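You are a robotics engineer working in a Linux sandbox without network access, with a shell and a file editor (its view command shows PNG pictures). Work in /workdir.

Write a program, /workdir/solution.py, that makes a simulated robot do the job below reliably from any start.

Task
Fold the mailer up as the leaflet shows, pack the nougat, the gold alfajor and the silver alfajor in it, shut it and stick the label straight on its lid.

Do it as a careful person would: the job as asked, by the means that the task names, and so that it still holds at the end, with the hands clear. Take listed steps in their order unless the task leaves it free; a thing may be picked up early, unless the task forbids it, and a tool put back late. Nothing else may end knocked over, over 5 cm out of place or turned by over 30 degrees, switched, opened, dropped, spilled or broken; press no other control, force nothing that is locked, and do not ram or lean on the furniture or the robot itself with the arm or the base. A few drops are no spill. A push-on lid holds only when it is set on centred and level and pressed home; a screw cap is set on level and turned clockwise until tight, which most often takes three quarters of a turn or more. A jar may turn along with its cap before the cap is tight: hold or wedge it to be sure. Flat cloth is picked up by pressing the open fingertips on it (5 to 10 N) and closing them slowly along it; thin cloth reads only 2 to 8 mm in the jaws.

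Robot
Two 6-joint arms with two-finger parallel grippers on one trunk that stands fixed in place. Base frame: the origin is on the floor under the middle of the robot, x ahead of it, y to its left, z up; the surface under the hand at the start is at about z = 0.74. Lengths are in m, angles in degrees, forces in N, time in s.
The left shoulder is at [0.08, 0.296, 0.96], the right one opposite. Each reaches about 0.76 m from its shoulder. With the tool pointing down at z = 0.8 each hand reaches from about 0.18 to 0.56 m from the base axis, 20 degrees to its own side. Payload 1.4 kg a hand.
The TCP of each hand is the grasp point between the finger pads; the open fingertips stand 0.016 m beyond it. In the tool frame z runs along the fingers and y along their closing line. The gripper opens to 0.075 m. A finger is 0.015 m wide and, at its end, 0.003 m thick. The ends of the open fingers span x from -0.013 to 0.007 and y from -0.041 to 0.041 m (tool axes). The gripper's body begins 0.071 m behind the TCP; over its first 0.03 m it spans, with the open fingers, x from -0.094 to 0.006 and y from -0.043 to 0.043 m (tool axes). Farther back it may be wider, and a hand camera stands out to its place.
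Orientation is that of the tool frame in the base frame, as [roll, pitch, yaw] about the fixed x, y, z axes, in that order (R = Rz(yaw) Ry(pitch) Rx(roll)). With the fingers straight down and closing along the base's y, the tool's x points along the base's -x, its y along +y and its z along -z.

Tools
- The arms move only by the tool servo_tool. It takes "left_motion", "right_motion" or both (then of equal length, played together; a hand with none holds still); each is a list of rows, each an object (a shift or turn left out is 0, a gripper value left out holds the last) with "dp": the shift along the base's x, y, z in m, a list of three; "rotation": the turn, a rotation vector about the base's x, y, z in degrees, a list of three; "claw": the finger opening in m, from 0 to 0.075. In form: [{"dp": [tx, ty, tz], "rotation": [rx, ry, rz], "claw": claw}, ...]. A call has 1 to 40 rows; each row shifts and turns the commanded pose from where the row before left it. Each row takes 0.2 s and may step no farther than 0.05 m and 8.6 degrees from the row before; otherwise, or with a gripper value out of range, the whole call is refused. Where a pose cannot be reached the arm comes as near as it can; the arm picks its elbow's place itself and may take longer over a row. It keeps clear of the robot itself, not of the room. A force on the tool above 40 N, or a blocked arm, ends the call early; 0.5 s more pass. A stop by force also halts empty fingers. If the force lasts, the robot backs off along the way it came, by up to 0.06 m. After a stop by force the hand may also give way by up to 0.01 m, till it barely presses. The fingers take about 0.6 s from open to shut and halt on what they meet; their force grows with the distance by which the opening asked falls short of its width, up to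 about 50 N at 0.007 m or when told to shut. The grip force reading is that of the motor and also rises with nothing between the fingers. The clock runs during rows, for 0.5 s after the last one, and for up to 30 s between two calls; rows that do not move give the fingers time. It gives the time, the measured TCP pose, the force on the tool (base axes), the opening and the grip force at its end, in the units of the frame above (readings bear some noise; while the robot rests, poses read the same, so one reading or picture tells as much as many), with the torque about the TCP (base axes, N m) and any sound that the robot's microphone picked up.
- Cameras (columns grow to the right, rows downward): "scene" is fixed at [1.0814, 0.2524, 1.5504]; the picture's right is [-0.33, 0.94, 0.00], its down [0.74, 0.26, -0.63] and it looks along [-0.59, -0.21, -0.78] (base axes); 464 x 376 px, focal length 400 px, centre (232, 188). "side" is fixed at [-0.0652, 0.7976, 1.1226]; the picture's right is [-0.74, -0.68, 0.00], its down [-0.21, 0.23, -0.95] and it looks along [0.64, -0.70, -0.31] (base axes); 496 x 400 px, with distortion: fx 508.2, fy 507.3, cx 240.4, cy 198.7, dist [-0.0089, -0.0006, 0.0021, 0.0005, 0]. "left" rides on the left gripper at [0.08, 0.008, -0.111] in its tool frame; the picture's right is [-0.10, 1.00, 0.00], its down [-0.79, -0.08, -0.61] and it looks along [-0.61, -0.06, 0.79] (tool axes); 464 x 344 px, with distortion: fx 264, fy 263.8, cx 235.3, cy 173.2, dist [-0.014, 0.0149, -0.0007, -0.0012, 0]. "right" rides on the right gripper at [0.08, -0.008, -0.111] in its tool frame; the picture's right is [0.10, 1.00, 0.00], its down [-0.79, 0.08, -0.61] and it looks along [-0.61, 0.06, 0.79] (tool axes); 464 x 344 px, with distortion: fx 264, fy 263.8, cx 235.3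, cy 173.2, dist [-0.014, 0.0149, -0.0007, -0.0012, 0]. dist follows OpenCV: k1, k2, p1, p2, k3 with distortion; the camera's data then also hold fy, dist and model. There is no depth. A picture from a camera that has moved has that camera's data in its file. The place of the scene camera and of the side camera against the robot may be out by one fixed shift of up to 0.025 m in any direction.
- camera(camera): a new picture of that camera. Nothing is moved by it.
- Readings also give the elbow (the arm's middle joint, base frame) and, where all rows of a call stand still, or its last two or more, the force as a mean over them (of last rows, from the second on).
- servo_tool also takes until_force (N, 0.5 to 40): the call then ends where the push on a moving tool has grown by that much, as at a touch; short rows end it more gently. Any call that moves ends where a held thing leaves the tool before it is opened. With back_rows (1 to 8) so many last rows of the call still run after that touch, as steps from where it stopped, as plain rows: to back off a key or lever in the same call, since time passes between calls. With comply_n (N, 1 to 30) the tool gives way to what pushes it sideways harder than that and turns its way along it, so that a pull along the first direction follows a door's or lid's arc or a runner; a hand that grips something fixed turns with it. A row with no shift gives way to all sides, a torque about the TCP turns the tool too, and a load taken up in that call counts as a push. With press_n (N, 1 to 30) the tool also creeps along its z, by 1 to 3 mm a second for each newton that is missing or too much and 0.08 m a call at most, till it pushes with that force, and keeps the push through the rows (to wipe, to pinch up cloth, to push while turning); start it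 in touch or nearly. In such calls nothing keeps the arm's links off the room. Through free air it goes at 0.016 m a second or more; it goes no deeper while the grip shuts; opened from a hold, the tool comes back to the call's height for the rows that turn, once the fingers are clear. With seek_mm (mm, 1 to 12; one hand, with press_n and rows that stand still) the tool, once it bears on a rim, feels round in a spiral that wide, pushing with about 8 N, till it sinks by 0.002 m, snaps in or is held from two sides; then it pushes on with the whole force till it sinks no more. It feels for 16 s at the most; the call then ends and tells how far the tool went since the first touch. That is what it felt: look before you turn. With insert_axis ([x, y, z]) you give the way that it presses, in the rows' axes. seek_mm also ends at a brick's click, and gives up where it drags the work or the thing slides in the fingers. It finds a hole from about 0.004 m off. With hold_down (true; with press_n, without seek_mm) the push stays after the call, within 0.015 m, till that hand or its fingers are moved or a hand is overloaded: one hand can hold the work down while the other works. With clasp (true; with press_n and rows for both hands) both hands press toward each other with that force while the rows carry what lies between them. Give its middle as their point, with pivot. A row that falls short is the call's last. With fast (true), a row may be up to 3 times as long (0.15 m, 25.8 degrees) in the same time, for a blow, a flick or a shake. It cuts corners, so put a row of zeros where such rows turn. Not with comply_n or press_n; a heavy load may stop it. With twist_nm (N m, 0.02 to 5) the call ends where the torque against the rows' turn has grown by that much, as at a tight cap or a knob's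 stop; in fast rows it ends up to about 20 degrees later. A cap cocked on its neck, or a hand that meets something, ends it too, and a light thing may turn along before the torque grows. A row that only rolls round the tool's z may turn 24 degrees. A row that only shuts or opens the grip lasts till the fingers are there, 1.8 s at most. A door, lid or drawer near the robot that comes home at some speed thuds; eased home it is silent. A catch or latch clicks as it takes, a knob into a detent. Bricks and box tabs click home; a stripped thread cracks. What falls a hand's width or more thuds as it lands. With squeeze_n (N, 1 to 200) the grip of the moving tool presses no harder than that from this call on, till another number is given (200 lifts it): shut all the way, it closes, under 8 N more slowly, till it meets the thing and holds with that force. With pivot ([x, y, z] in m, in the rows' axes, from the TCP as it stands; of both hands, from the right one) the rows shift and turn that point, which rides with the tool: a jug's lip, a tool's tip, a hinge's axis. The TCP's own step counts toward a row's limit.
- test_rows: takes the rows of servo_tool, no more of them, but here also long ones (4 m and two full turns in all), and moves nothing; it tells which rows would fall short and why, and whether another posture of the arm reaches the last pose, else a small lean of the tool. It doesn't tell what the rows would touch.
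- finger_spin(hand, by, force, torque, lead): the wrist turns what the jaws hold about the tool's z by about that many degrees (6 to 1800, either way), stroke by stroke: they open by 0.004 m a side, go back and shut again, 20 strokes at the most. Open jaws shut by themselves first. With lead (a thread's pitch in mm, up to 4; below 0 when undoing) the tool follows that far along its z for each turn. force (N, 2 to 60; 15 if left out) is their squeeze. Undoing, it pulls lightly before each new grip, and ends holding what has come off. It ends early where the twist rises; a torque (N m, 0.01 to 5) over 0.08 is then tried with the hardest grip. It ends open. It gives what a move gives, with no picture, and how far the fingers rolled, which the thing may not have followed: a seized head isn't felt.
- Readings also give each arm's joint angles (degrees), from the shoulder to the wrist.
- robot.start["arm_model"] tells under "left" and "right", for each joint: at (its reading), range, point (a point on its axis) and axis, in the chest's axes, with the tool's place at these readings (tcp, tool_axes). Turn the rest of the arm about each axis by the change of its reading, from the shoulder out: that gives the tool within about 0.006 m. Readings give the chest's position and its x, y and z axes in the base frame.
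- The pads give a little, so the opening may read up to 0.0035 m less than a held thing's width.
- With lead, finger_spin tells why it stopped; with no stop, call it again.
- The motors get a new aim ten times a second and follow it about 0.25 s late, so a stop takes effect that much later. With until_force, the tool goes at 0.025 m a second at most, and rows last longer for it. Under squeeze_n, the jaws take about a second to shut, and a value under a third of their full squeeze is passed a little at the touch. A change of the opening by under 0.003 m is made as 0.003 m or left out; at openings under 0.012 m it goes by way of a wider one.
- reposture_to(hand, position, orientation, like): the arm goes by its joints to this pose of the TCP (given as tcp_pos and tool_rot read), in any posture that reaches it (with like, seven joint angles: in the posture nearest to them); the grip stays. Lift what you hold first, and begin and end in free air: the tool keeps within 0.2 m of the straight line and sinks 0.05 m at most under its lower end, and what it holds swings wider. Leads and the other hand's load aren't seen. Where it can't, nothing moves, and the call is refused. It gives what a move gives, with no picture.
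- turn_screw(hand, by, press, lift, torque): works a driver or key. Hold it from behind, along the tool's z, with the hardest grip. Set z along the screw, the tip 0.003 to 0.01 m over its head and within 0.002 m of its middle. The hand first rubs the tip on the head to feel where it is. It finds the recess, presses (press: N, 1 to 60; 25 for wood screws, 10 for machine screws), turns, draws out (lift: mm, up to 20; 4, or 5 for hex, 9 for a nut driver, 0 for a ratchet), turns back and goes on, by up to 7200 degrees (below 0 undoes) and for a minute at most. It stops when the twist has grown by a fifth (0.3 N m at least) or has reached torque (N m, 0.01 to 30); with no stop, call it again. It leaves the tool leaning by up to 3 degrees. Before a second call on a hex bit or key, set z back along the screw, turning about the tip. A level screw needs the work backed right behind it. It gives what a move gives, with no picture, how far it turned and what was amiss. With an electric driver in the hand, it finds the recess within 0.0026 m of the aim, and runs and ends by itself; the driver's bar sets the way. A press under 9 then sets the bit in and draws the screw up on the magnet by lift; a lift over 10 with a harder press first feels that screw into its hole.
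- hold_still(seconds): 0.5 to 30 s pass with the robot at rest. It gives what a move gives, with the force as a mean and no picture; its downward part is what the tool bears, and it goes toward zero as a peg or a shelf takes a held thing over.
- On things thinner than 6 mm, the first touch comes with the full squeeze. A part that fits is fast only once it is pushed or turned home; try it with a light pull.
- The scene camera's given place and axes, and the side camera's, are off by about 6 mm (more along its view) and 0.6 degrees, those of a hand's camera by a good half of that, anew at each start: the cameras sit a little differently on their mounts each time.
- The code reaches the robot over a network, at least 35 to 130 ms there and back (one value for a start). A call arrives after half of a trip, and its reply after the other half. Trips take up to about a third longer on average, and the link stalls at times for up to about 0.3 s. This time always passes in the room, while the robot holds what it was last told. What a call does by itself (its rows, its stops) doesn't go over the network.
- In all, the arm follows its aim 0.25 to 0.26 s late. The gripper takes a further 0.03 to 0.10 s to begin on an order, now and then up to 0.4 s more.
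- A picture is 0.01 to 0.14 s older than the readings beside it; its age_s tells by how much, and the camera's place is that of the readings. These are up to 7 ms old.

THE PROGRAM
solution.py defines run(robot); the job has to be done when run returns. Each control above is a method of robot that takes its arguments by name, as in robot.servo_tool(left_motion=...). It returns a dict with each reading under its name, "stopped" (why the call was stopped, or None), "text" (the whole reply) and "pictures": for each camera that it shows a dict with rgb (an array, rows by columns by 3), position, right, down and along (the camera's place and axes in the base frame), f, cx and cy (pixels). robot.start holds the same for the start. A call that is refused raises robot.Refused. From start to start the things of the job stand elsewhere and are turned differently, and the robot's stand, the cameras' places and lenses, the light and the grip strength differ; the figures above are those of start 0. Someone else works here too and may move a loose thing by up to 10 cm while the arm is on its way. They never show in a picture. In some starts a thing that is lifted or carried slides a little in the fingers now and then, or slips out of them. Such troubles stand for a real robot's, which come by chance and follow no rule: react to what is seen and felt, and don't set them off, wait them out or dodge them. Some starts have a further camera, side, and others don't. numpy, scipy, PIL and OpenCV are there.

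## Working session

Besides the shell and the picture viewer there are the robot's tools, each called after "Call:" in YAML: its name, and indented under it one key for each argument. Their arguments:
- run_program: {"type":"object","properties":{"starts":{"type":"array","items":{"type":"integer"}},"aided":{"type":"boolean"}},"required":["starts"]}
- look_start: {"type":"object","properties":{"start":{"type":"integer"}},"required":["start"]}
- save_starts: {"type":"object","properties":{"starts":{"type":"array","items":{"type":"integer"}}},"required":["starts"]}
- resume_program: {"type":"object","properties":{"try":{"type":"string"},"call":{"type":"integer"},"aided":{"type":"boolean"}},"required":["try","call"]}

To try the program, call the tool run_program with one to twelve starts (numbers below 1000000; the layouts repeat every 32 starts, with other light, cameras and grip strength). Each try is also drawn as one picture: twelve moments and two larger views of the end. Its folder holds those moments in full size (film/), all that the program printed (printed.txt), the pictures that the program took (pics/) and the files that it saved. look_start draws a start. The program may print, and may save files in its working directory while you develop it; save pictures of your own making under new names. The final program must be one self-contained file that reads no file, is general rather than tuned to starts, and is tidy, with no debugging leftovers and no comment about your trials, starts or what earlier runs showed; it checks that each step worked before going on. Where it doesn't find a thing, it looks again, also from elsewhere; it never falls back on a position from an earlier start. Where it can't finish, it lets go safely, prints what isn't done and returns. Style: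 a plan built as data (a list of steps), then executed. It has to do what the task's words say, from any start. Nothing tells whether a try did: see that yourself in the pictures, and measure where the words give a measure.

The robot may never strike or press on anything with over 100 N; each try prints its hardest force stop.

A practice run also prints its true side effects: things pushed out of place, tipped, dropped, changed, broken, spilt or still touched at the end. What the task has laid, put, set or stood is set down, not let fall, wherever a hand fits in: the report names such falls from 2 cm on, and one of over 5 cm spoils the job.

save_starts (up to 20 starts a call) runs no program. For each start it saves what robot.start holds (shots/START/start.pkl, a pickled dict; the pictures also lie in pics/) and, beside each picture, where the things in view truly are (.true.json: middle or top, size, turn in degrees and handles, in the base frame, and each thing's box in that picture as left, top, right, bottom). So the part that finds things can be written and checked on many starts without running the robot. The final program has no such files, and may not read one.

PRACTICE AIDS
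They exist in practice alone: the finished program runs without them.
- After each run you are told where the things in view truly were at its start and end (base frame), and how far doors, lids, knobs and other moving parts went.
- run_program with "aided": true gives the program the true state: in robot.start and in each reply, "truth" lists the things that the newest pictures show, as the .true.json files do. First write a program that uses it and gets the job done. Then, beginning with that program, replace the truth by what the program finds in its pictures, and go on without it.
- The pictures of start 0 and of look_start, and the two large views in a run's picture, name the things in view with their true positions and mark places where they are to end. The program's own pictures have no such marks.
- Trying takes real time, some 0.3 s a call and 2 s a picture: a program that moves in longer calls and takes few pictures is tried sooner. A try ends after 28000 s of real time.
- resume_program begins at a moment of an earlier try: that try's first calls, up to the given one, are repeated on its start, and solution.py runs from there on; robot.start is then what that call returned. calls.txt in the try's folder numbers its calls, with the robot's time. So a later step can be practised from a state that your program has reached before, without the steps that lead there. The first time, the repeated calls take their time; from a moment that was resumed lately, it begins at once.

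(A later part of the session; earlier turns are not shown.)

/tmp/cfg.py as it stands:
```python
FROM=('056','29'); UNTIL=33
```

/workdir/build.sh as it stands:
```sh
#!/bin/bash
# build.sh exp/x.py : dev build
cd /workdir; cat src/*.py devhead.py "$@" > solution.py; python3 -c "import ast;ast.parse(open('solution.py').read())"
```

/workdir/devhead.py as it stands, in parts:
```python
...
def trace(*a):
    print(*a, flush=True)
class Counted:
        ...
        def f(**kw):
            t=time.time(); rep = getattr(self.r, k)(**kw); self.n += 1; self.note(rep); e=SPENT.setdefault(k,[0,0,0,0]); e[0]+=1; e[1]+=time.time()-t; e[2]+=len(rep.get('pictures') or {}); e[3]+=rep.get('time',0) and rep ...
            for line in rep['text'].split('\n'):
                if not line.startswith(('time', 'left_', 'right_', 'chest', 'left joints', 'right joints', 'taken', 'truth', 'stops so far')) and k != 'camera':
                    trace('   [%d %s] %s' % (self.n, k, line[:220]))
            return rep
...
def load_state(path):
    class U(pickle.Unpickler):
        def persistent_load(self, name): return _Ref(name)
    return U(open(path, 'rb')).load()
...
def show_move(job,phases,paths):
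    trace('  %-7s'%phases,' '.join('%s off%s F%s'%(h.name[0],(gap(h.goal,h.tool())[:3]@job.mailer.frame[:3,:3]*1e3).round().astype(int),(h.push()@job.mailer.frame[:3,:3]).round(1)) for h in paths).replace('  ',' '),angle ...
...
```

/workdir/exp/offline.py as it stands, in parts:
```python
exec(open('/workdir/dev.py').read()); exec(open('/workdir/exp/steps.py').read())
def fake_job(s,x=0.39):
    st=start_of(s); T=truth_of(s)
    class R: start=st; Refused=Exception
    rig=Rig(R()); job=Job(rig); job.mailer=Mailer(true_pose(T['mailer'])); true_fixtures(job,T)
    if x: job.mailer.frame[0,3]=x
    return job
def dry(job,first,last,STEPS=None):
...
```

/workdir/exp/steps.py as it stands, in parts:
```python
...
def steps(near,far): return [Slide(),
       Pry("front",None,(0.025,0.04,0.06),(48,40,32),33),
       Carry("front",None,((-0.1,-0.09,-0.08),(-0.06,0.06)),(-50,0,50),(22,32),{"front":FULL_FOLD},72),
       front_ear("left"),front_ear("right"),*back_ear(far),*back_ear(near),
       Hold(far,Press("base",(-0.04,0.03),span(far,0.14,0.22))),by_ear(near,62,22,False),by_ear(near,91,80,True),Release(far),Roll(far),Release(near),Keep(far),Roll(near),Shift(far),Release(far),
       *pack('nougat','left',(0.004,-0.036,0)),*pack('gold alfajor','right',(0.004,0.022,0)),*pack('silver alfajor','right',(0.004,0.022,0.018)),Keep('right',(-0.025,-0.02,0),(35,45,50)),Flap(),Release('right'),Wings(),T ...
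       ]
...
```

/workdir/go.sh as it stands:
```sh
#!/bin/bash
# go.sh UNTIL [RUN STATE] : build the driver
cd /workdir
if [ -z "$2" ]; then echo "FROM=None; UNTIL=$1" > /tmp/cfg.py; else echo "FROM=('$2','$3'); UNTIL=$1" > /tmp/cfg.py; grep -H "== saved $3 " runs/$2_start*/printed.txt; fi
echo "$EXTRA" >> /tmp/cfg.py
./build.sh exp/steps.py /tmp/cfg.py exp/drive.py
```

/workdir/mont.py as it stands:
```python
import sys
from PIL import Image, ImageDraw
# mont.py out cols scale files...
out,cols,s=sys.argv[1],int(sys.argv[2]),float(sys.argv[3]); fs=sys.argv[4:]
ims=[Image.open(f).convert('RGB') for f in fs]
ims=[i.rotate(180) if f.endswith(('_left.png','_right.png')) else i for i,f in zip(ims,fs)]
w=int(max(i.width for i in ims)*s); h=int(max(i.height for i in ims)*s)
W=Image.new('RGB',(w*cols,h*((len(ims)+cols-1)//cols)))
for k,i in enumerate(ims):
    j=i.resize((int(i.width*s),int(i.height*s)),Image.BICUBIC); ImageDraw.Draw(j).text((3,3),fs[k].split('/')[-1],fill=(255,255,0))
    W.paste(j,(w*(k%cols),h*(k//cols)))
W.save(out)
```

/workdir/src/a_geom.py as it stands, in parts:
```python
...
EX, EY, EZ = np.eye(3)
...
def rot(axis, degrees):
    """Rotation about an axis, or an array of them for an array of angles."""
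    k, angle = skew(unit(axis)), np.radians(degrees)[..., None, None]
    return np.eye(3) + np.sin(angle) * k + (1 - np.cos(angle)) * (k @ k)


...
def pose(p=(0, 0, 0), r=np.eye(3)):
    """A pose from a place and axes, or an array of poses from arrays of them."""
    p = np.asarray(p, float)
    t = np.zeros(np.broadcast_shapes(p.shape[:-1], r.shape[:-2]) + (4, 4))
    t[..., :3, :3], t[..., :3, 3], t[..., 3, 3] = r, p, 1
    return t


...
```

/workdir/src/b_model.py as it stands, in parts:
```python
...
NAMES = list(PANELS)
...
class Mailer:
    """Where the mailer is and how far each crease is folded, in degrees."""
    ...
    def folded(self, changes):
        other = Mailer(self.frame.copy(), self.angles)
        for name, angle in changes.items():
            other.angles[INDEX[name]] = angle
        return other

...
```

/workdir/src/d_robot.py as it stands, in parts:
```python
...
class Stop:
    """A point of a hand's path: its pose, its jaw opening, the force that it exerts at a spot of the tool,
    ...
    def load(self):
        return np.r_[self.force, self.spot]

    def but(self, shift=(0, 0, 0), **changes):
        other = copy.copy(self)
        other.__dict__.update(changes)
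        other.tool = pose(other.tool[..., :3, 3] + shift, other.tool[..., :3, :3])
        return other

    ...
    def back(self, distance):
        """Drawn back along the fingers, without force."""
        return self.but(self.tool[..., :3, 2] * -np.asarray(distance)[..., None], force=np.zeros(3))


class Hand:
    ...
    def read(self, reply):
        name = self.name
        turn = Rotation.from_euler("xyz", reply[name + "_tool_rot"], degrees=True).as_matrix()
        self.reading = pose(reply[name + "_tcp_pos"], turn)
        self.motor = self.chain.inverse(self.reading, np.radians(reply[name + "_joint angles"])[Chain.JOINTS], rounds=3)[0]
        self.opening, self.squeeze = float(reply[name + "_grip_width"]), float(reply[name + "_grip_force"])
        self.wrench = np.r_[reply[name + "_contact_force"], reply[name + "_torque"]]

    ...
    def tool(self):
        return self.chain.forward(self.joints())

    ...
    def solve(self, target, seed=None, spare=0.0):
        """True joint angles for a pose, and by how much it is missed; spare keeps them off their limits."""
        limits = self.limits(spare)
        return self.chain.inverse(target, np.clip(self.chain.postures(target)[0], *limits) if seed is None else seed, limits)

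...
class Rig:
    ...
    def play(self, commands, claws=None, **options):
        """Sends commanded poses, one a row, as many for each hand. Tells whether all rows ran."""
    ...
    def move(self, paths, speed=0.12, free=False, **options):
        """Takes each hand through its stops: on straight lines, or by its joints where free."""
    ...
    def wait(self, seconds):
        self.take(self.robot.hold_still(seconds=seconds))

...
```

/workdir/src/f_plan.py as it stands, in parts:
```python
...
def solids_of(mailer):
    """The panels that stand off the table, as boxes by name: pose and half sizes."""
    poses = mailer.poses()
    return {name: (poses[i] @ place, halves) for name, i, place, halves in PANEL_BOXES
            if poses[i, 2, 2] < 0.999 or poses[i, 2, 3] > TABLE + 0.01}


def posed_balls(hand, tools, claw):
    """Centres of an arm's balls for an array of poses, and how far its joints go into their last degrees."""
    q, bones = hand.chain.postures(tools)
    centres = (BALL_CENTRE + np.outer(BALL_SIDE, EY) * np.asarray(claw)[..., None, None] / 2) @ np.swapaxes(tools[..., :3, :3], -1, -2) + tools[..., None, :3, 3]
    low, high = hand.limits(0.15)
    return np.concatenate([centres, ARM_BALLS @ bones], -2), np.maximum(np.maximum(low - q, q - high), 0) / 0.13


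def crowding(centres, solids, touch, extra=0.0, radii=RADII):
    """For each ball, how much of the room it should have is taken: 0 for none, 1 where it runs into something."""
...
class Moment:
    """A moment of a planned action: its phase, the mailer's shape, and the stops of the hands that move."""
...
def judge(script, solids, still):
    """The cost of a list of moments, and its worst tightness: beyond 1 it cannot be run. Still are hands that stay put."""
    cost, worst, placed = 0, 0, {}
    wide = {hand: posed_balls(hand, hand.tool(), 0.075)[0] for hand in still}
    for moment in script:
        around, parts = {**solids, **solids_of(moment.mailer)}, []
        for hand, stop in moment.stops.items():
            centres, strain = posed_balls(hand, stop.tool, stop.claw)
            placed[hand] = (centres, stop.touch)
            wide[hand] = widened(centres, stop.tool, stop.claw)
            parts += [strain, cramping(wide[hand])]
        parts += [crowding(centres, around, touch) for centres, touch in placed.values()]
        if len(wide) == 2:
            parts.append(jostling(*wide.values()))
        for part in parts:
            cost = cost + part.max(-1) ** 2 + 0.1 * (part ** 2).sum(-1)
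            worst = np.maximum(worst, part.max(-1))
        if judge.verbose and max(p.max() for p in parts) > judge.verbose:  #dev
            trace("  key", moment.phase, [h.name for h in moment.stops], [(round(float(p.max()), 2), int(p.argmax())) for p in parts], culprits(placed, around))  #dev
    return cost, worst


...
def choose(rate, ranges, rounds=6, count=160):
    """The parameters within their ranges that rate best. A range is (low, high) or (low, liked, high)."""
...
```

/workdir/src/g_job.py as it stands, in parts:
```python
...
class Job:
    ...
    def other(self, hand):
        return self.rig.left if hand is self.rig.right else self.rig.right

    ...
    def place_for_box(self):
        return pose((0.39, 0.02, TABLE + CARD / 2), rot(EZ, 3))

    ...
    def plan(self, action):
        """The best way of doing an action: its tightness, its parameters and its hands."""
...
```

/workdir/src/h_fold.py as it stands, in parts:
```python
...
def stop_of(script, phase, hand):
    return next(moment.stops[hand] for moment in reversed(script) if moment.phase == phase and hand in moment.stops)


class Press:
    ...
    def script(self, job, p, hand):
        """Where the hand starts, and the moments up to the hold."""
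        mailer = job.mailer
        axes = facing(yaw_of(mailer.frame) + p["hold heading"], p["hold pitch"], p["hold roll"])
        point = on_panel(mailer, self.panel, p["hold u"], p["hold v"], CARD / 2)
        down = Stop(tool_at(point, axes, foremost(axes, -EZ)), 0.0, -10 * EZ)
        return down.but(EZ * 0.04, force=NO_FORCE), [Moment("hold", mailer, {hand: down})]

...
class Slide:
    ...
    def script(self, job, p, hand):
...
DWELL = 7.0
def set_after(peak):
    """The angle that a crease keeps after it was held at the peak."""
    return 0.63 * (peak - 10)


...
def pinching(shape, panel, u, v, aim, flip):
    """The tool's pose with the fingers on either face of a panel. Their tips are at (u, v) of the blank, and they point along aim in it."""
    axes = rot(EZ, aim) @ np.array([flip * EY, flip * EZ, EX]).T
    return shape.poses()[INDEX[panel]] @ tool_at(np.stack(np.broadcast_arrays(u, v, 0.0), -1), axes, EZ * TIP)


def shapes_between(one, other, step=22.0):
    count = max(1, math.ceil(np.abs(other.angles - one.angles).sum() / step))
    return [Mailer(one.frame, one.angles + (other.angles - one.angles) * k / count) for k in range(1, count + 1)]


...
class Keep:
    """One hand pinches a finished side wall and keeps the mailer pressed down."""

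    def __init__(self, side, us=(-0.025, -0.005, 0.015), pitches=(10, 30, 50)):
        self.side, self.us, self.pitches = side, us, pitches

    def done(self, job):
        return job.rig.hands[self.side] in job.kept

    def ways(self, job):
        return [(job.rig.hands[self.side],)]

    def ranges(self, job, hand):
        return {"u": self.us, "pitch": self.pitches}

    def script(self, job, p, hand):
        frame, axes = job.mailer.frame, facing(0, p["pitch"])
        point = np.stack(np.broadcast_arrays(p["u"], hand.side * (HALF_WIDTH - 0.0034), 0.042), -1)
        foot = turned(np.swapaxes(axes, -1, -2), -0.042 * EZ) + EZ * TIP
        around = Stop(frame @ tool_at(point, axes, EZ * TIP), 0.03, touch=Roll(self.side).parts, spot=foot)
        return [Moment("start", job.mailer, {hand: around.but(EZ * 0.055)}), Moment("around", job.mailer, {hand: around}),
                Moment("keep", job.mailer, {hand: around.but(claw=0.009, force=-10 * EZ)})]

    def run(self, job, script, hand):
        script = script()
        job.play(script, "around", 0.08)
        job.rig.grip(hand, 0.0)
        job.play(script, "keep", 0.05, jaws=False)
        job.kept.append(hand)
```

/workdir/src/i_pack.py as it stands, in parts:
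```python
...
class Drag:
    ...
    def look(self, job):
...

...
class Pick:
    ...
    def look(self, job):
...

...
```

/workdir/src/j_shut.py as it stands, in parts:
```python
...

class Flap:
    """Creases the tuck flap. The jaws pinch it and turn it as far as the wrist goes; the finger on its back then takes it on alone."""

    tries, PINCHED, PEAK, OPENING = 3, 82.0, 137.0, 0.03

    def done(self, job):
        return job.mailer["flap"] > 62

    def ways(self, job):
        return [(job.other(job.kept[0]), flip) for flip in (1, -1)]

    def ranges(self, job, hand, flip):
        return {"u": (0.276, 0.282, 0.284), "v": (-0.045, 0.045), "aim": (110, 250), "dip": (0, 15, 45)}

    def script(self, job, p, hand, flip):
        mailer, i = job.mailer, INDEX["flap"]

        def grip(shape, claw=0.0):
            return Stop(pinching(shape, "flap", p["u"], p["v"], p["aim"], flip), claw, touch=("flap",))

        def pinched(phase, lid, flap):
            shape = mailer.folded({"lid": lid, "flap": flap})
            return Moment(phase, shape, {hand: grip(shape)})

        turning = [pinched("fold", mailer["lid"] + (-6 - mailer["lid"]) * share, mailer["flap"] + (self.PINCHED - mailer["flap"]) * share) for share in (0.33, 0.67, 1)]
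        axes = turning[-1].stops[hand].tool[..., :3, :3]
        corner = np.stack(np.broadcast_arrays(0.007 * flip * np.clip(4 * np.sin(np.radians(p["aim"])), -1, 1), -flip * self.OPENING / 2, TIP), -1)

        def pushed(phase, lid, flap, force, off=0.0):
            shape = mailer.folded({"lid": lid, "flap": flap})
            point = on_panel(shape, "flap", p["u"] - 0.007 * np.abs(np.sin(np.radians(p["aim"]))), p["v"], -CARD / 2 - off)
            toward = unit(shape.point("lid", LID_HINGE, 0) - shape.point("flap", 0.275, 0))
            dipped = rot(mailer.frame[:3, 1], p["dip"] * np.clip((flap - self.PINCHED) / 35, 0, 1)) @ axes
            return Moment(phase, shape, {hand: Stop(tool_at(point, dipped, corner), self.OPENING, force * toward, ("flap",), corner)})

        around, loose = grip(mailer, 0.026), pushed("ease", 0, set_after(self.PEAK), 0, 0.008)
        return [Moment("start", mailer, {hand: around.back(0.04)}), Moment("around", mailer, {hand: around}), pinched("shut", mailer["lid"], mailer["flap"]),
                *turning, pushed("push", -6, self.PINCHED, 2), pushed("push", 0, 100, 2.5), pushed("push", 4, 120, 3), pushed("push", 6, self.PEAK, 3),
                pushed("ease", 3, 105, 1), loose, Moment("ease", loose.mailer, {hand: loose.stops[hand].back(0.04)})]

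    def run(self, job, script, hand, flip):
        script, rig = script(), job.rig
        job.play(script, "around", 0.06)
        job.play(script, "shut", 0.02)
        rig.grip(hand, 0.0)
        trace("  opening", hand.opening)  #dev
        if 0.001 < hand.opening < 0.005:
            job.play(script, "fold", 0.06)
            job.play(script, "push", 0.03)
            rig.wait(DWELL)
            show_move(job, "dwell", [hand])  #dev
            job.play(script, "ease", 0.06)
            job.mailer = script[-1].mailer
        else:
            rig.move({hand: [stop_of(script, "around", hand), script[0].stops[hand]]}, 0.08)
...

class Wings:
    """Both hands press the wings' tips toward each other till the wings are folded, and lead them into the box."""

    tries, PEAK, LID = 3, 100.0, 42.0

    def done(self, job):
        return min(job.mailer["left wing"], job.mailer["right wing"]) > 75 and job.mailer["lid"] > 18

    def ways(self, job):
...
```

View /workdir/v/m.png

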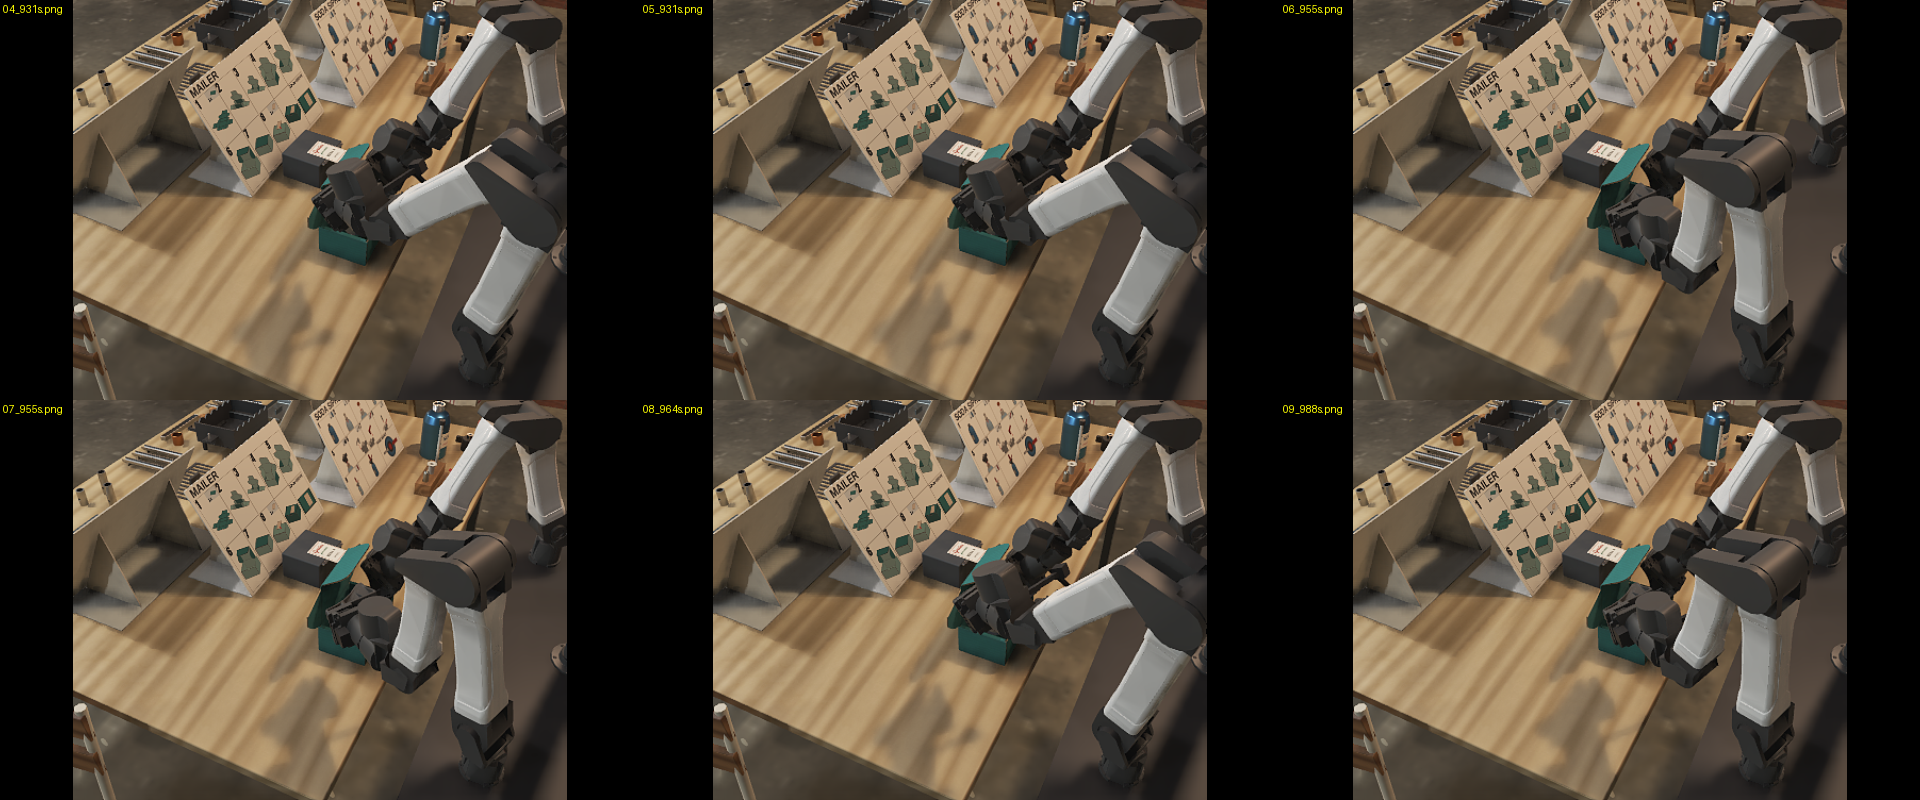

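```bash
cd /workdir; python3 - <<'E'
s=open('src/f_plan.py').read()
s=s.replace('''    cost, worst, placed = 0, 0, {}
''','''    cost, worst = 0, 0
    placed = {hand: (posed_balls(hand, hand.tool(), hand.opening)[0], ("all",) + hand.touch) for hand in still}  #dev
    placed = {} if not judge.verbose else placed  #dev
''')
open('/tmp/f.py','w').write(s)
s=open('src/h_fold.py').read()
s=s.replace('''    """One hand pinches a finished side wall and keeps the mailer pressed down."""

    def __init__(self, side, us=(-0.025, -0.005, 0.015), pitches=(10, 30, 50)):
        self.side, self.us, self.pitches = side, us, pitches
''','''    """One hand pinches a finished side wall and keeps the mailer pressed down, clear of the folds that are to come."""

    def __init__(self, side, us=(-0.025, -0.005, 0.015), pitches=(10, 30, 50), later=()):
        self.side, self.us, self.pitches, self.later = side, us, pitches, later
''')
s=s.replace('''        return [Moment("start", job.mailer, {hand: around.but(EZ * 0.055)}), Moment("around", job.mailer, {hand: around}),
                Moment("keep", job.mailer, {hand: around.but(claw=0.009, force=-10 * EZ)})]''','''        keeping = {hand: around.but(claw=0.009, force=-10 * EZ)}
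        return [Moment("start", job.mailer, {hand: around.but(EZ * 0.055)}), Moment("around", job.mailer, {hand: around}),
                Moment("keep", job.mailer, keeping), *(Moment("later", job.mailer.folded(folds), keeping) for folds in self.later)]''')
open('src/h_fold.py','w').write(s)
s=open('exp/steps.py').read()
s=s.replace("Keep('right',(-0.025,-0.02,0),(35,45,50))","Keep('right',(-0.03,-0.02,0),(40,50,62),[{'lid':5,'flap':a} for a in (90,115,137)])")
open('exp/steps.py','w').write(s)
E
cat > exp/s2.py <<'E'
exec(open('/workdir/exp/offline.py').read().split("if __name__")[0])
d=load_state('/workdir/runs/056_start14/state_29.pkl'); job=d['obj']
class R: n=0
job.rig.robot=R()
h=job.rig.right
for a in (80,90,100,120):
    print(a,crowding(posed_balls(h,h.tool(),0.009)[0],{'f':solids_of(job.mailer.folded({'flap':a}))['flap']},('table',)).max())
job.kept=[]
dry(job,28,33,[None]*0+steps('left','right')[27:]) if 0 else None
def dry2(job,acts):
    for a in acts:
        if isinstance(a,Release): job.kept.remove(job.rig.hands[a.side]); continue
        worst,p,way=job.plan(a)
        for m in a.script(job,p,*way):
            if m.phase=='later': continue
            job.mailer=m.mailer
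            for h,st in m.stops.items(): h.motor=h.solve(st.tool)[0]-h.offset; h.goal=st.tool; h.claw=float(st.claw); h.load=st.load(); h.touch=st.touch
        if getattr(a,'keep',0) or isinstance(a,(Keep,Hold)): job.kept.append(way[0])
dry2(job,steps('left','right')[28:])
E
python3 exp/s2.py
```

```text
80 0.9565171414897555
90 1.4900099780587923
100 1.5389397036993788
120 1.1800491813392866
PLAN Keep  ['right'] cost 5.89 worst 1.29 1 u=-0.00975 pitch=49.1 call 0
  key later ['right'] [(0.0, 0), (0.0, 0), (1.29, 43)] ['r:flap']
PLAN Flap  ['left', 1] cost 2.47 worst 0.60 1 u=0.281 v=0.045 aim=216 dip=13.4 call 0
PLAN Wings  [] cost 0.93 worst 0.25 1 left heading=0.872 left pitch=22.4 left roll=37.5 right heading=0.862 right pitch=22.4 right roll=37 call 0
PLAN Tuck  ['left', -1] cost 0.00 worst 0.02 1 v=-8.09e-05 pitch=10.6 call 0
```

```bash
cd /workdir
python3 - <<'E'
s=open('src/j_shut.py').read()
a=s.index('class Flap:'); b=s.index('class Wings:')
new='''class Flap:
    """Creases the tuck flap in a pinch from the side. The lid leans back meanwhile, which leaves the wrist more of a turn."""

    tries, PEAK, OPENING = 3, {"lid": -11.0, "flap": 98.0}, 0.026

    def done(self, job):
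        return job.mailer["flap"] > 45

    def ways(self, job):
        return [(job.other(job.kept[0]), flip) for flip in (1, -1)]

    def ranges(self, job, hand, flip):
        return {"u": (0.272, 0.28, 0.284), "v": (-0.045, 0.045), "aim": (110, 250)}

    def script(self, job, p, hand, flip):
        mailer = job.mailer
        peak, rest = mailer.folded(self.PEAK), mailer.folded({"lid": 0, "flap": set_after(self.PEAK["flap"])})

        def grip(shape, claw=0.0):
            return Stop(pinching(shape, "flap", p["u"], p["v"], p["aim"], flip), claw, touch=("flap",))

        around, loose = grip(mailer, self.OPENING), grip(rest, self.OPENING)
        return [Moment("start", mailer, {hand: around.back(0.04)}), Moment("around", mailer, {hand: around}), Moment("shut", mailer, {hand: grip(mailer)}),
                *(Moment("fold", shape, {hand: grip(shape)}) for shape in shapes_between(mailer, peak, 28)),
                *(Moment("ease", shape, {hand: grip(shape)}) for shape in shapes_between(peak, rest, 28)),
                Moment("leave", rest, {hand: loose}), Moment("leave", rest, {hand: loose.back(0.04)})]

    def run(self, job, script, hand, flip):
        script, rig = script(), job.rig
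        job.play(script, "around", 0.06)
        job.play(script, "shut", 0.02)
        rig.grip(hand, 0.0)
        trace("  opening", hand.opening)  #dev
        if 0.001 < hand.opening < 0.005:
            job.play(script, "fold", 0.08)
            rig.wait(DWELL)
            show_move(job, "dwell", [hand])  #dev
            job.play(script, "ease", 0.1)
            rig.grip(hand, self.OPENING)
            job.play(script, "leave", 0.08)
            job.mailer = script[-1].mailer
        else:
            rig.move({hand: [stop_of(script, "around", hand), script[0].stops[hand]]}, 0.08)
        job.look({"flap": range(0, 90, 10), "lid": range(-10, 40, 8)}, shift=0.01, turn=3, reach=24)


'''
open('src/j_shut.py','w').write(s[:a]+new+s[b:])
s=open('exp/steps.py').read()
s=s.replace("Keep('right',(-0.03,-0.02,0),(40,50,62),[{'lid':5,'flap':a} for a in (90,115,137)])","Keep('right',(-0.025,-0.015,0),(30,45,55),[Flap.PEAK])")
open('exp/steps.py','w').write(s)
E
python3 exp/s2.py
```

```text
80 0.9565171414897555
90 1.4900099780587923
100 1.5389397036993788
120 1.1800491813392866
PLAN Keep  ['right'] cost 1.24 worst 0.69 1 u=-0.00989 pitch=41.6 call 0
PLAN Flap  ['left', 1] cost 6.32 worst 1.77 2 u=0.275 v=0.045 aim=240 call 0
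  key fold ['left'] [(1.77, 3), (0.0, 0), (0.33, 34), (0.0, 0)] []
PLAN Wings  [] cost 0.93 worst 0.24 1 left heading=-0.217 left pitch=22.6 left roll=37.2 right heading=0.57 right pitch=22 right roll=37.2 call 0
PLAN Tuck  ['left', -1] cost 0.29 worst 0.09 1 v=0.000731 pitch=26 call 0
```

```bash
cd /workdir; cat > exp/s1.py <<'E'
exec(open('/workdir/exp/offline.py').read().split("if __name__")[0])
BOX={n:90 for n in NAMES[1:] if n not in('lid','flap','left wing','right wing')}
job=fake_job(14)
a=Flap()
for yaw in (0,-10,-20):
 for y in (-0.03,0.02,0.07):
  r=[]
  for x in (0.38,0.41,0.44):
    job.mailer=Mailer(pose((x,y,.7415),rot(EZ,yaw))).folded(BOX)
    def sc(p,way): 
        s=a.script(job,p,*way); return [s[0],s[4],s[6]]
    r.append('/'.join('%.2f'%choose(lambda p: judge(sc(p,way),{},[]),a.ranges(job,*way),3,48)[1] for way in ((job.rig.left,1),(job.rig.left,-1))))
  print(yaw,y,r,flush=True)
E
time python3 exp/s1.py
```

```text
0 -0.03 ['1.47/0.44', '0.72/0.25', '0.26/0.25']
0 0.02 ['1.18/0.88', '0.78/0.82', '0.34/0.74']
0 0.07 ['1.02/1.53', '0.70/1.83', '0.40/1.32']
-10 -0.03 ['0.45/0.94', '0.25/0.66', '0.25/0.25']
-10 0.02 ['0.63/1.65', '0.29/1.23', '0.25/0.48']
-10 0.07 ['0.76/1.97', '0.68/1.87', '0.43/1.14']
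-20 -0.03 ['0.25/1.01', '0.61/0.89', '1.54/6.76']
-20 0.02 ['0.40/1.65', '1.17/1.49', '2.99/7.59']
-20 0.07 ['0.92/2.14', '1.62/2.31', '3.91/7.18']
real	0m7.549s
user	0m7.237s
sys	0m0.511s
```

```bash
cd /workdir; sed -i 's/return pose((0.39, 0.02, TABLE + CARD \/ 2), rot(EZ, 3))/return pose((0.425, 0.0, TABLE + CARD \/ 2), rot(EZ, -4))/' src/g_job.py; sed -i "s/\[Flap.PEAK\]),Flap()/[Flap.PEAK]),Shift('right'),Flap()/" exp/steps.py; EXTRA='ANCHOR=1' ./go.sh 34 055 28
```

```text
runs/055_start14/printed.txt:== saved 28 call 424 sim 869 real 132 {'servo_tool': [50, 92, 0, 869], 'camera': [24, 14, 24, 0]}
```

Call:
resume_program:
  try: "055_start14"
  call: 424
  aided: true

```text
start 14: the program ran to its end; ended at 1062 s after 81 calls; force stops 0; side effects: none; picture: runs/058_start14/film.png
truly, at the start (base frame, m): mailer middle [0.456, 0.097, 0.741], turned -85.0 degrees; nougat middle [0.643, 0.29, 0.748], turned -30.0 degrees; mailer inside top [0.46, 0.097, 0.743], turned -85.0 degrees; gold alfajor middle [0.465, -0.243, 0.749], turned -52.0 degrees; silver alfajor middle [0.514, -0.333, 0.749], turned 104.0 degrees; label middle [0.549, -0.16, 0.815], turned -93.0 degrees; mailer front wall middle [0.366, 0.089, 0.741], turned to -0.0 degrees (shut 90.0, open 0.0); mailer left front ear middle [0.358, 0.193, 0.741], turned to -0.0 degrees (shut 90.0, open 0.0); mailer right inner wall middle [0.473, -0.102, 0.741], turned to 0.0 degrees (shut 90.0, open 0.0); mailer left outer wall middle [0.445, 0.216, 0.741], turned to -0.0 degrees (shut 90.0, open 0.0); mailer right front ear middle [0.376, -0.015, 0.741], turned to -0.0 degrees (shut 90.0, open 0.0); mailer right wall top middle [0.469, -0.063, 0.741], turned to 0.0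 degrees (shut 90.0, open 0.0); mailer left wall top middle [0.442, 0.256, 0.741], turned to 0.0 degrees (shut 90.0, open 0.0); mailer right outer wall middle [0.466, -0.023, 0.741], turned to -0.0 degrees (shut 90.0, open 0.0); mailer left inner wall middle [0.439, 0.295, 0.741], turned to 0.0 degrees (shut 90.0, open 0.0); label feeder middle [0.59, -0.163, 0.777], turned -93.0 degrees
truly, at the end (base frame, m): mailer middle [0.429, -0.009, 0.741], turned -97.0 degrees; nougat middle [0.427, -0.053, 0.751], turned -11.0 degrees; silver alfajor middle [0.428, 0.008, 0.77], turned 88.0 degrees; label middle [0.549, -0.16, 0.815], turned -93.0 degrees; mailer left wall top middle [0.438, 0.071, 0.815], turned to 90.1 degrees (shut 90.0, open 0.0); mailer right wall top middle [0.42, -0.089, 0.815], turned to 88.7 degrees (shut 90.0, open 0.0); mailer right lid wing middle [0.469, -0.114, 0.866], turned to 1.2 degrees (shut 90.0, open 0.0); mailer left lid wing middle [0.492, 0.083, 0.866], turned to 1.2 degrees (shut 90.0, open 0.0); mailer left front ear middle [0.408, 0.074, 0.777], turned to 89.5 degrees (shut 90.0, open 0.0); mailer right front ear middle [0.39, -0.085, 0.777], turned to 89.5 degrees (shut 90.0, open 0.0); mailer left outer wall middle [0.439, 0.074, 0.778], turned to 89.6 degrees (shut 90.0, open 0.0); mailer left inner wall middle [0.438, 0.067, 0.779], turned to 89.3 degrees (shut 90.0, open 0.0); mailer right outer wall middle [0.419, -0.092, 0.778], turned to 89.6 degrees (shut 90.0, open 0.0); mailer right inner wall middle [0.42, -0.085, 0.779], turned to 90.7 degrees (shut 90.0, open 0.0); mailer left back ear middle [0.468, 0.067, 0.777], turned to 89.5 degrees (shut 90.0, open 0.0); mailer front wall middle [0.375, -0.003, 0.778], turned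 to 89.5 degrees (shut 90.0, open 0.0)
truly, parts that move: mailer front wall turns from 90 (shut) to 0 (open) degrees: -0 at the start, -0 to 89.5 on the way, 89.5 at the end; mailer left front ear turns from 90 (shut) to 0 (open) degrees: -0 at the start, -0 to 89.5 on the way, 89.5 at the end; mailer right inner wall turns from 90 (shut) to 0 (open) degrees: 0 at the start, 0 to 90.7 on the way, 90.7 at the end; mailer left outer wall turns from 90 (shut) to 0 (open) degrees: -0 at the start, -0 to 89.6 on the way, 89.6 at the end; mailer right front ear turns from 90 (shut) to 0 (open) degrees: -0 at the start, -0 to 89.5 on the way, 89.5 at the end; mailer right wall top turns from 90 (shut) to 0 (open) degrees: 0 at the start, 0 to 89.8 on the way, 88.7 at the end; mailer left wall top turns from 90 (shut) to 0 (open) degrees: 0 at the start, 0 to 90.2 on the way, 90.1 at the end; mailer right outer wall turns from 90 (shut) to 0 (open) degrees: -0 at the start, -0 to 89.9 on the way, 89.6 at the end
] r off[-2 3 2] F[ 0.2 0.5 -0.5] Llidw1 lid1 Rlidw1 M[0.429, -0.013, 0.741] -6
  leave   l off[-1 0 0] F[ 0.3 -0.3 -0.8] r off[-1 1 0] F[-0.2 -0.4 0.7] Llidw1 lid1 Rlidw1 M[0.429, -0.013, 0.741] -6
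  look [(108, 142), (292, 335), (203, 254)] err 1.2 -0.2 0.6 flap 47/? Llidw 2/1 Rlidw 2/1
PLAN Wings  [] cost 0.92 worst 0.26 1 left heading=0.0443 left pitch=23.2 left roll=36.5 right heading=0.302 right pitch=22.9 right roll=37 call 473
  look [(98, 148), (105, 134), (75, 106)] err 0.9 -1.8 -0.3 flap 43/? Lo 98/90 Llidw 3/1
  near    l off[-2 -1 0] F[ 0.1 -0. -0.6] r off[-1 -1 -1] F[ 0.4 0.3 -0.6] Llidw1 lid1 Rlidw1 flap44 M[0.429, -0.013, 0.741] -6
  press   l off[ 0 -2 1] F[-0.4 -1.  0.2] r off[1 2 3] F[-0.  1.1 0.2] Llidw1 lid1 Rlidw1 flap44 M[0.429, -0.014, 0.741] -6
  fold    l off[-2 -3 3] F[ 0.3 -0.7 -0.9] r off[1 4 4] F[ 0.  0.3 -0.7] Llidw1 lid1 Rlidw2 flap44 M[0.429, -0.013, 0.741] -6
  lower   l off[-2 -4 3] F[ 0.1 -0.4 -0.7] r off[0 3 3] F[ 0.6 1.3 -1.8] Llidw1 lid1 Rlidw2 M[0.429, -0.013, 0.741] -6
  dwell   l off[-3 -4 2] F[ 0. -0.2 -0.5] r off[-1 3 3] F[ 0.4 0.9 -1.3] Llidw1 lid1 Rlidw2 M[0.429, -0.013, 0.741] -6
  leave   l off[-2 -1 0] F[-0.1 0.3 -0. ] r off[-1 1 0] F[-0.3 -0.9 1.2] Llidw1 Rlidw1 M[0.429, -0.011, 0.741] -7
  look [(124, 155), (282, 341), (208, 268)] err 0.9 -0.1 0.6 lid 3/? flap 46/? Lo 95/90 Llidw 3/1 Rlidw 3/1
PLAN Wings  [] cost 0.90 worst 0.28 1 left heading=0.877 left pitch=24.3 left roll=36.5 right heading=0.861 right pitch=23.4 right roll=36.9 call 489
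  look [(107, 136), (102, 140), (88, 110)] err 0.6 -1.0 -0.2 lid 5/1 flap 41/? Lo 97/90 Llidw 3/1 Rlidw 2/1
  near    l off[-3 -1 1] F[ 0. -0.1 -0.6] r off[-2 0 -1] F[ 0.1 -0.1 0.1] Llidw1 lid1 Rlidw1 flap44 M[0.429, -0.011, 0.741] -7
  press   l off[-3 -2 -2] F[-0.1 -1.  0.3] r off[0 2 0] F[-0.5 0.5 1.4] Llidw1 lid1 Rlidw1 flap44 M[0.429, -0.011, 0.741] -7
  fold    l off[ 0 -4 6] F[ 0.6 -0.8 -1.2] r off[-1 3 3] F[ 0.3 0.5 -0.3] Llidw1 lid2 Rlidw1 flap44 M[0.429, -0.009, 0.741] -7
  lower   l off[-2 -3 3] F[ 0.7 -1.1 -1.3] r off[-1 3 3] F[ 0.4 0.9 -0.8] Llidw1 lid2 Rlidw1 M[0.429, -0.009, 0.741] -7
  dwell   l off[-3 -3 2] F[ 0.5 -0.7 -0.9] r off[-2 3 2] F[ 0.2 0.3 -0.2] Llidw1 lid2 Rlidw1 M[0.429, -0.009, 0.741] -7
  leave   l off[-2 1 1] F[ 0.7 -0.9 -1.4] r off[-1 0 0] F[ 0.2 0.3 -0.4] Llidw1 lid2 Rlidw1 M[0.429, -0.009, 0.741] -7
  look [(106, 146), (250, 299), (211, 278)] err 0.5 -0.8 0.6 b 85/? lid 10/? flap 43/? Lo 95/90 Llidw 6/1 Rlidw 5/1
UNFINISHED 32 not done
```

```bash
cd /workdir; head -36 runs/058_start14/printed.txt | cut -c1-220; ls runs/058_start14/pics/*.png | tr '\n' ' '; python3 mont.py v/m.png 3 1 runs/058_start14/film/0[5-9]*.png runs/058_start14/film/10*.png
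```

```text
PLAN Keep  ['right'] cost 1.54 worst 0.74 1 u=-0.00968 pitch=42.3 call 425
  look [(39, 41), (214, 251), (75, 92)] err 1.1 -1.8 -0.7
  around  r off[-2 -1 -2] F[ 0.7 0.3 -0.6]  M[0.397, 0.004, 0.741] 1
  keep    r off[-5 -1 -3] F[ 0.3 -0.4 -10. ]  M[0.397, 0.002, 0.741] 1
== saved 29 call 432 sim 878 real 11 {'reposture_to': [1, 1, 0, 870], 'servo_tool': [4, 7, 0, 8], 'camera': [3, 2, 3, 0]}
  look [(26, 53), (202, 260), (60, 117)] err -2.5 1.1 -0.4
== saved 30 call 436 sim 881 real 19 {'reposture_to': [1, 1, 0, 870], 'servo_tool': [5, 12, 0, 11], 'camera': [6, 4, 6, 0]}
PLAN Flap  ['left', 1] cost 1.45 worst 0.53 1 u=0.28 v=0.045 aim=242 call 436
  look [(140, 193), (141, 451), (58, 117)] err -1.4 -1.4 -1.0
  around  l off[0 1 0] F[ 0. -0.6 -0.2] Llidw1 M[0.427, -0.008, 0.742] -4
  shut    l off[1 1 0] F[ 0.1 -0.5 -0. ] Llidw1 lid3 flap-1 M[0.427, -0.008, 0.742] -4
  opening 0.002
  fold    l off[-1 1 4] F[ 0.5 -1.1 -1. ] Llidw1 lid-5 flap94 M[0.428, -0.008, 0.742] -5
  dwell   l off[-1 1 4] F[ 0.3 -0.7 -0.8] Llidw1 lid-5 flap95 M[0.429, -0.009, 0.742] -5
  ease    l off[-1 1 1] F[ 0.1 -0.6 -0.5] Llidw1 lid4 flap53 M[0.429, -0.009, 0.742] -5
  leave   l off[-1 1 1] F[ 1. -1.4 0.6] Llidw1 lid1 flap53 M[0.429, -0.009, 0.742] -5
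  look [(110, 142), (135, 235), (66, 116)] err -1.9 -2.2 0.1 flap 58/53
== saved 31 call 451 sim 915 real 76 {'reposture_to': [1, 1, 0, 870], 'servo_tool': [13, 50, 0, 38], 'camera': [12, 8, 12, 0], 'hold_still': [1, 11, 0, 8]}
  release r off[ 0 -1 -1] F[-0.2 0.2 0.2] Llidw1 lid-1 flap46 M[0.429, -0.009, 0.741] -4
  look [(94, 131), (218, 257), (71, 101)] err 2.6 -1.7 -0.5 flap 50/46
== saved 32 call 457 sim 921 real 84 {'reposture_to': [1, 1, 0, 870], 'servo_tool': [16, 56, 0, 44], 'camera': [15, 10, 15, 0], 'hold_still': [1, 11, 0, 8]}
PLAN Wings  [] cost 0.92 worst 0.27 1 left heading=1.39 left pitch=23 left roll=36.7 right heading=0.839 right pitch=22.9 right roll=37.1 call 457
  look [(104, 140), (72, 107), (75, 98)] err -0.5 -4.0 -2.0 flap 46/?
  near    l off[-1 0 -1] F[ 0.2 -0.1 -0.1] r off[-2 -1 -1] F[ 0.1 0.3 -0.4] Llidw1 lid-1 flap44 M[0.429, -0.009, 0.741] -4
  press   l off[ 0 -1 2] F[ 0.1 -1.4 -0.4] r off[-1 2 0] F[-0.  1.  0.5] Llidw1 flap44 M[0.43, -0.012, 0.741] -5
  fold    l off[-1 -2 2] F[ 0.4 -0.8 -1.1] r off[-1 2 2] F[ 0.5 0.9 -1.2] Llidw1 lid1 Rlidw1 flap44 M[0.429, -0.013, 0.741] -6
  lower   l off[-1 -3 3] F[ 0.1 -1. -1.2] r off[-1 3 3] F[ 0.3 0.7 -0.8] Llidw1 lid1 Rlidw1 M[0.429, -0.013, 0.741] -6
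  dwell   l off[-2 -3 2] F[-0. -0.5 -0.7] r off[-2 3 2] F[ 0.2 0.5 -0.5] Llidw1 lid1 Rlidw1 M[0.429, -0.013, 0.741] -6
  leave   l off[-1 0 0] F[ 0.3 -0.3 -0.8] r off[-1 1 0] F[-0.2 -0.4 0.7] Llidw1 lid1 Rlidw1 M[0.429, -0.013, 0.741] -6
  look [(108, 142), (292, 335), (203, 254)] err 1.2 -0.2 0.6 flap 47/? Llidw 2/1 Rlidw 2/1
PLAN Wings  [] cost 0.92 worst 0.26 1 left heading=0.0443 left pitch=23.2 left roll=36.5 right heading=0.302 right pitch=22.9 right roll=37 call 473
  look [(98, 148), (105, 134), (75, 106)] err 0.9 -1.8 -0.3 flap 43/? Lo 98/90 Llidw 3/1
  near    l off[-2 -1 0] F[ 0.1 -0. -0.6] r off[-1 -1 -1] F[ 0.4 0.3 -0.6] Llidw1 lid1 Rlidw1 flap44 M[0.429, -0.013, 0.741] -6
  press   l off[ 0 -2 1] F[-0.4 -1.  0.2] r off[1 2 3] F[-0.  1.1 0.2] Llidw1 lid1 Rlidw1 flap44 M[0.429, -0.014, 0.741] -6
  fold    l off[-2 -3 3] F[ 0.3 -0.7 -0.9] r off[1 4 4] F[ 0.  0.3 -0.7] Llidw1 lid1 Rlidw2 flap44 M[0.429, -0.013, 0.741] -6
  lower   l off[-2 -4 3] F[ 0.1 -0.4 -0.7] r off[0 3 3] F[ 0.6 1.3 -1.8] Llidw1 lid1 Rlidw2 M[0.429, -0.013, 0.741] -6
runs/058_start14/pics/489_scene.png runs/058_start14/pics/490_left.png runs/058_start14/pics/491_right.png runs/058_start14/pics/496_scene.png runs/058_start14/pics/497_left.png runs/058_start14/pics/498_right.png runs/058_start14/pics/500_scene.png runs/058_start14/pics/501_left.png runs/058_start14/pics/502_right.png runs/058_start14/pics/511_scene.png runs/058_start14/pics/512_left.png runs/058_start14/pics/513_right.png runs/058_start14/pics/517_scene.png runs/058_start14/pics/518_left.png runs/058_start14/pics/519_right.png runs/058_start14/pics/522_scene.png runs/058_start14/pics/523_left.png runs/058_start14/pics/524_right.png runs/058_start14/pics/533_scene.png runs/058_start14/pics/534_left.png runs/058_start14/pics/535_right.png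 runs/058_start14/pics/538_scene.png runs/058_start14/pics/539_left.png runs/058_start14/pics/540_right.png runs/058_start14/pics/549_scene.png runs/058_start14/pics/550_left.png runs/058_start14/pics/551_right.png runs/058_start14/pics/554_scene.png runs/058_start14/pics/555_left.png runs/058_start14/pics/556_right.png runs/058_start14/pics/565_scene.png runs/058_start14/pics/566_left.png runs/058_start14/pics/567_right.png 
```

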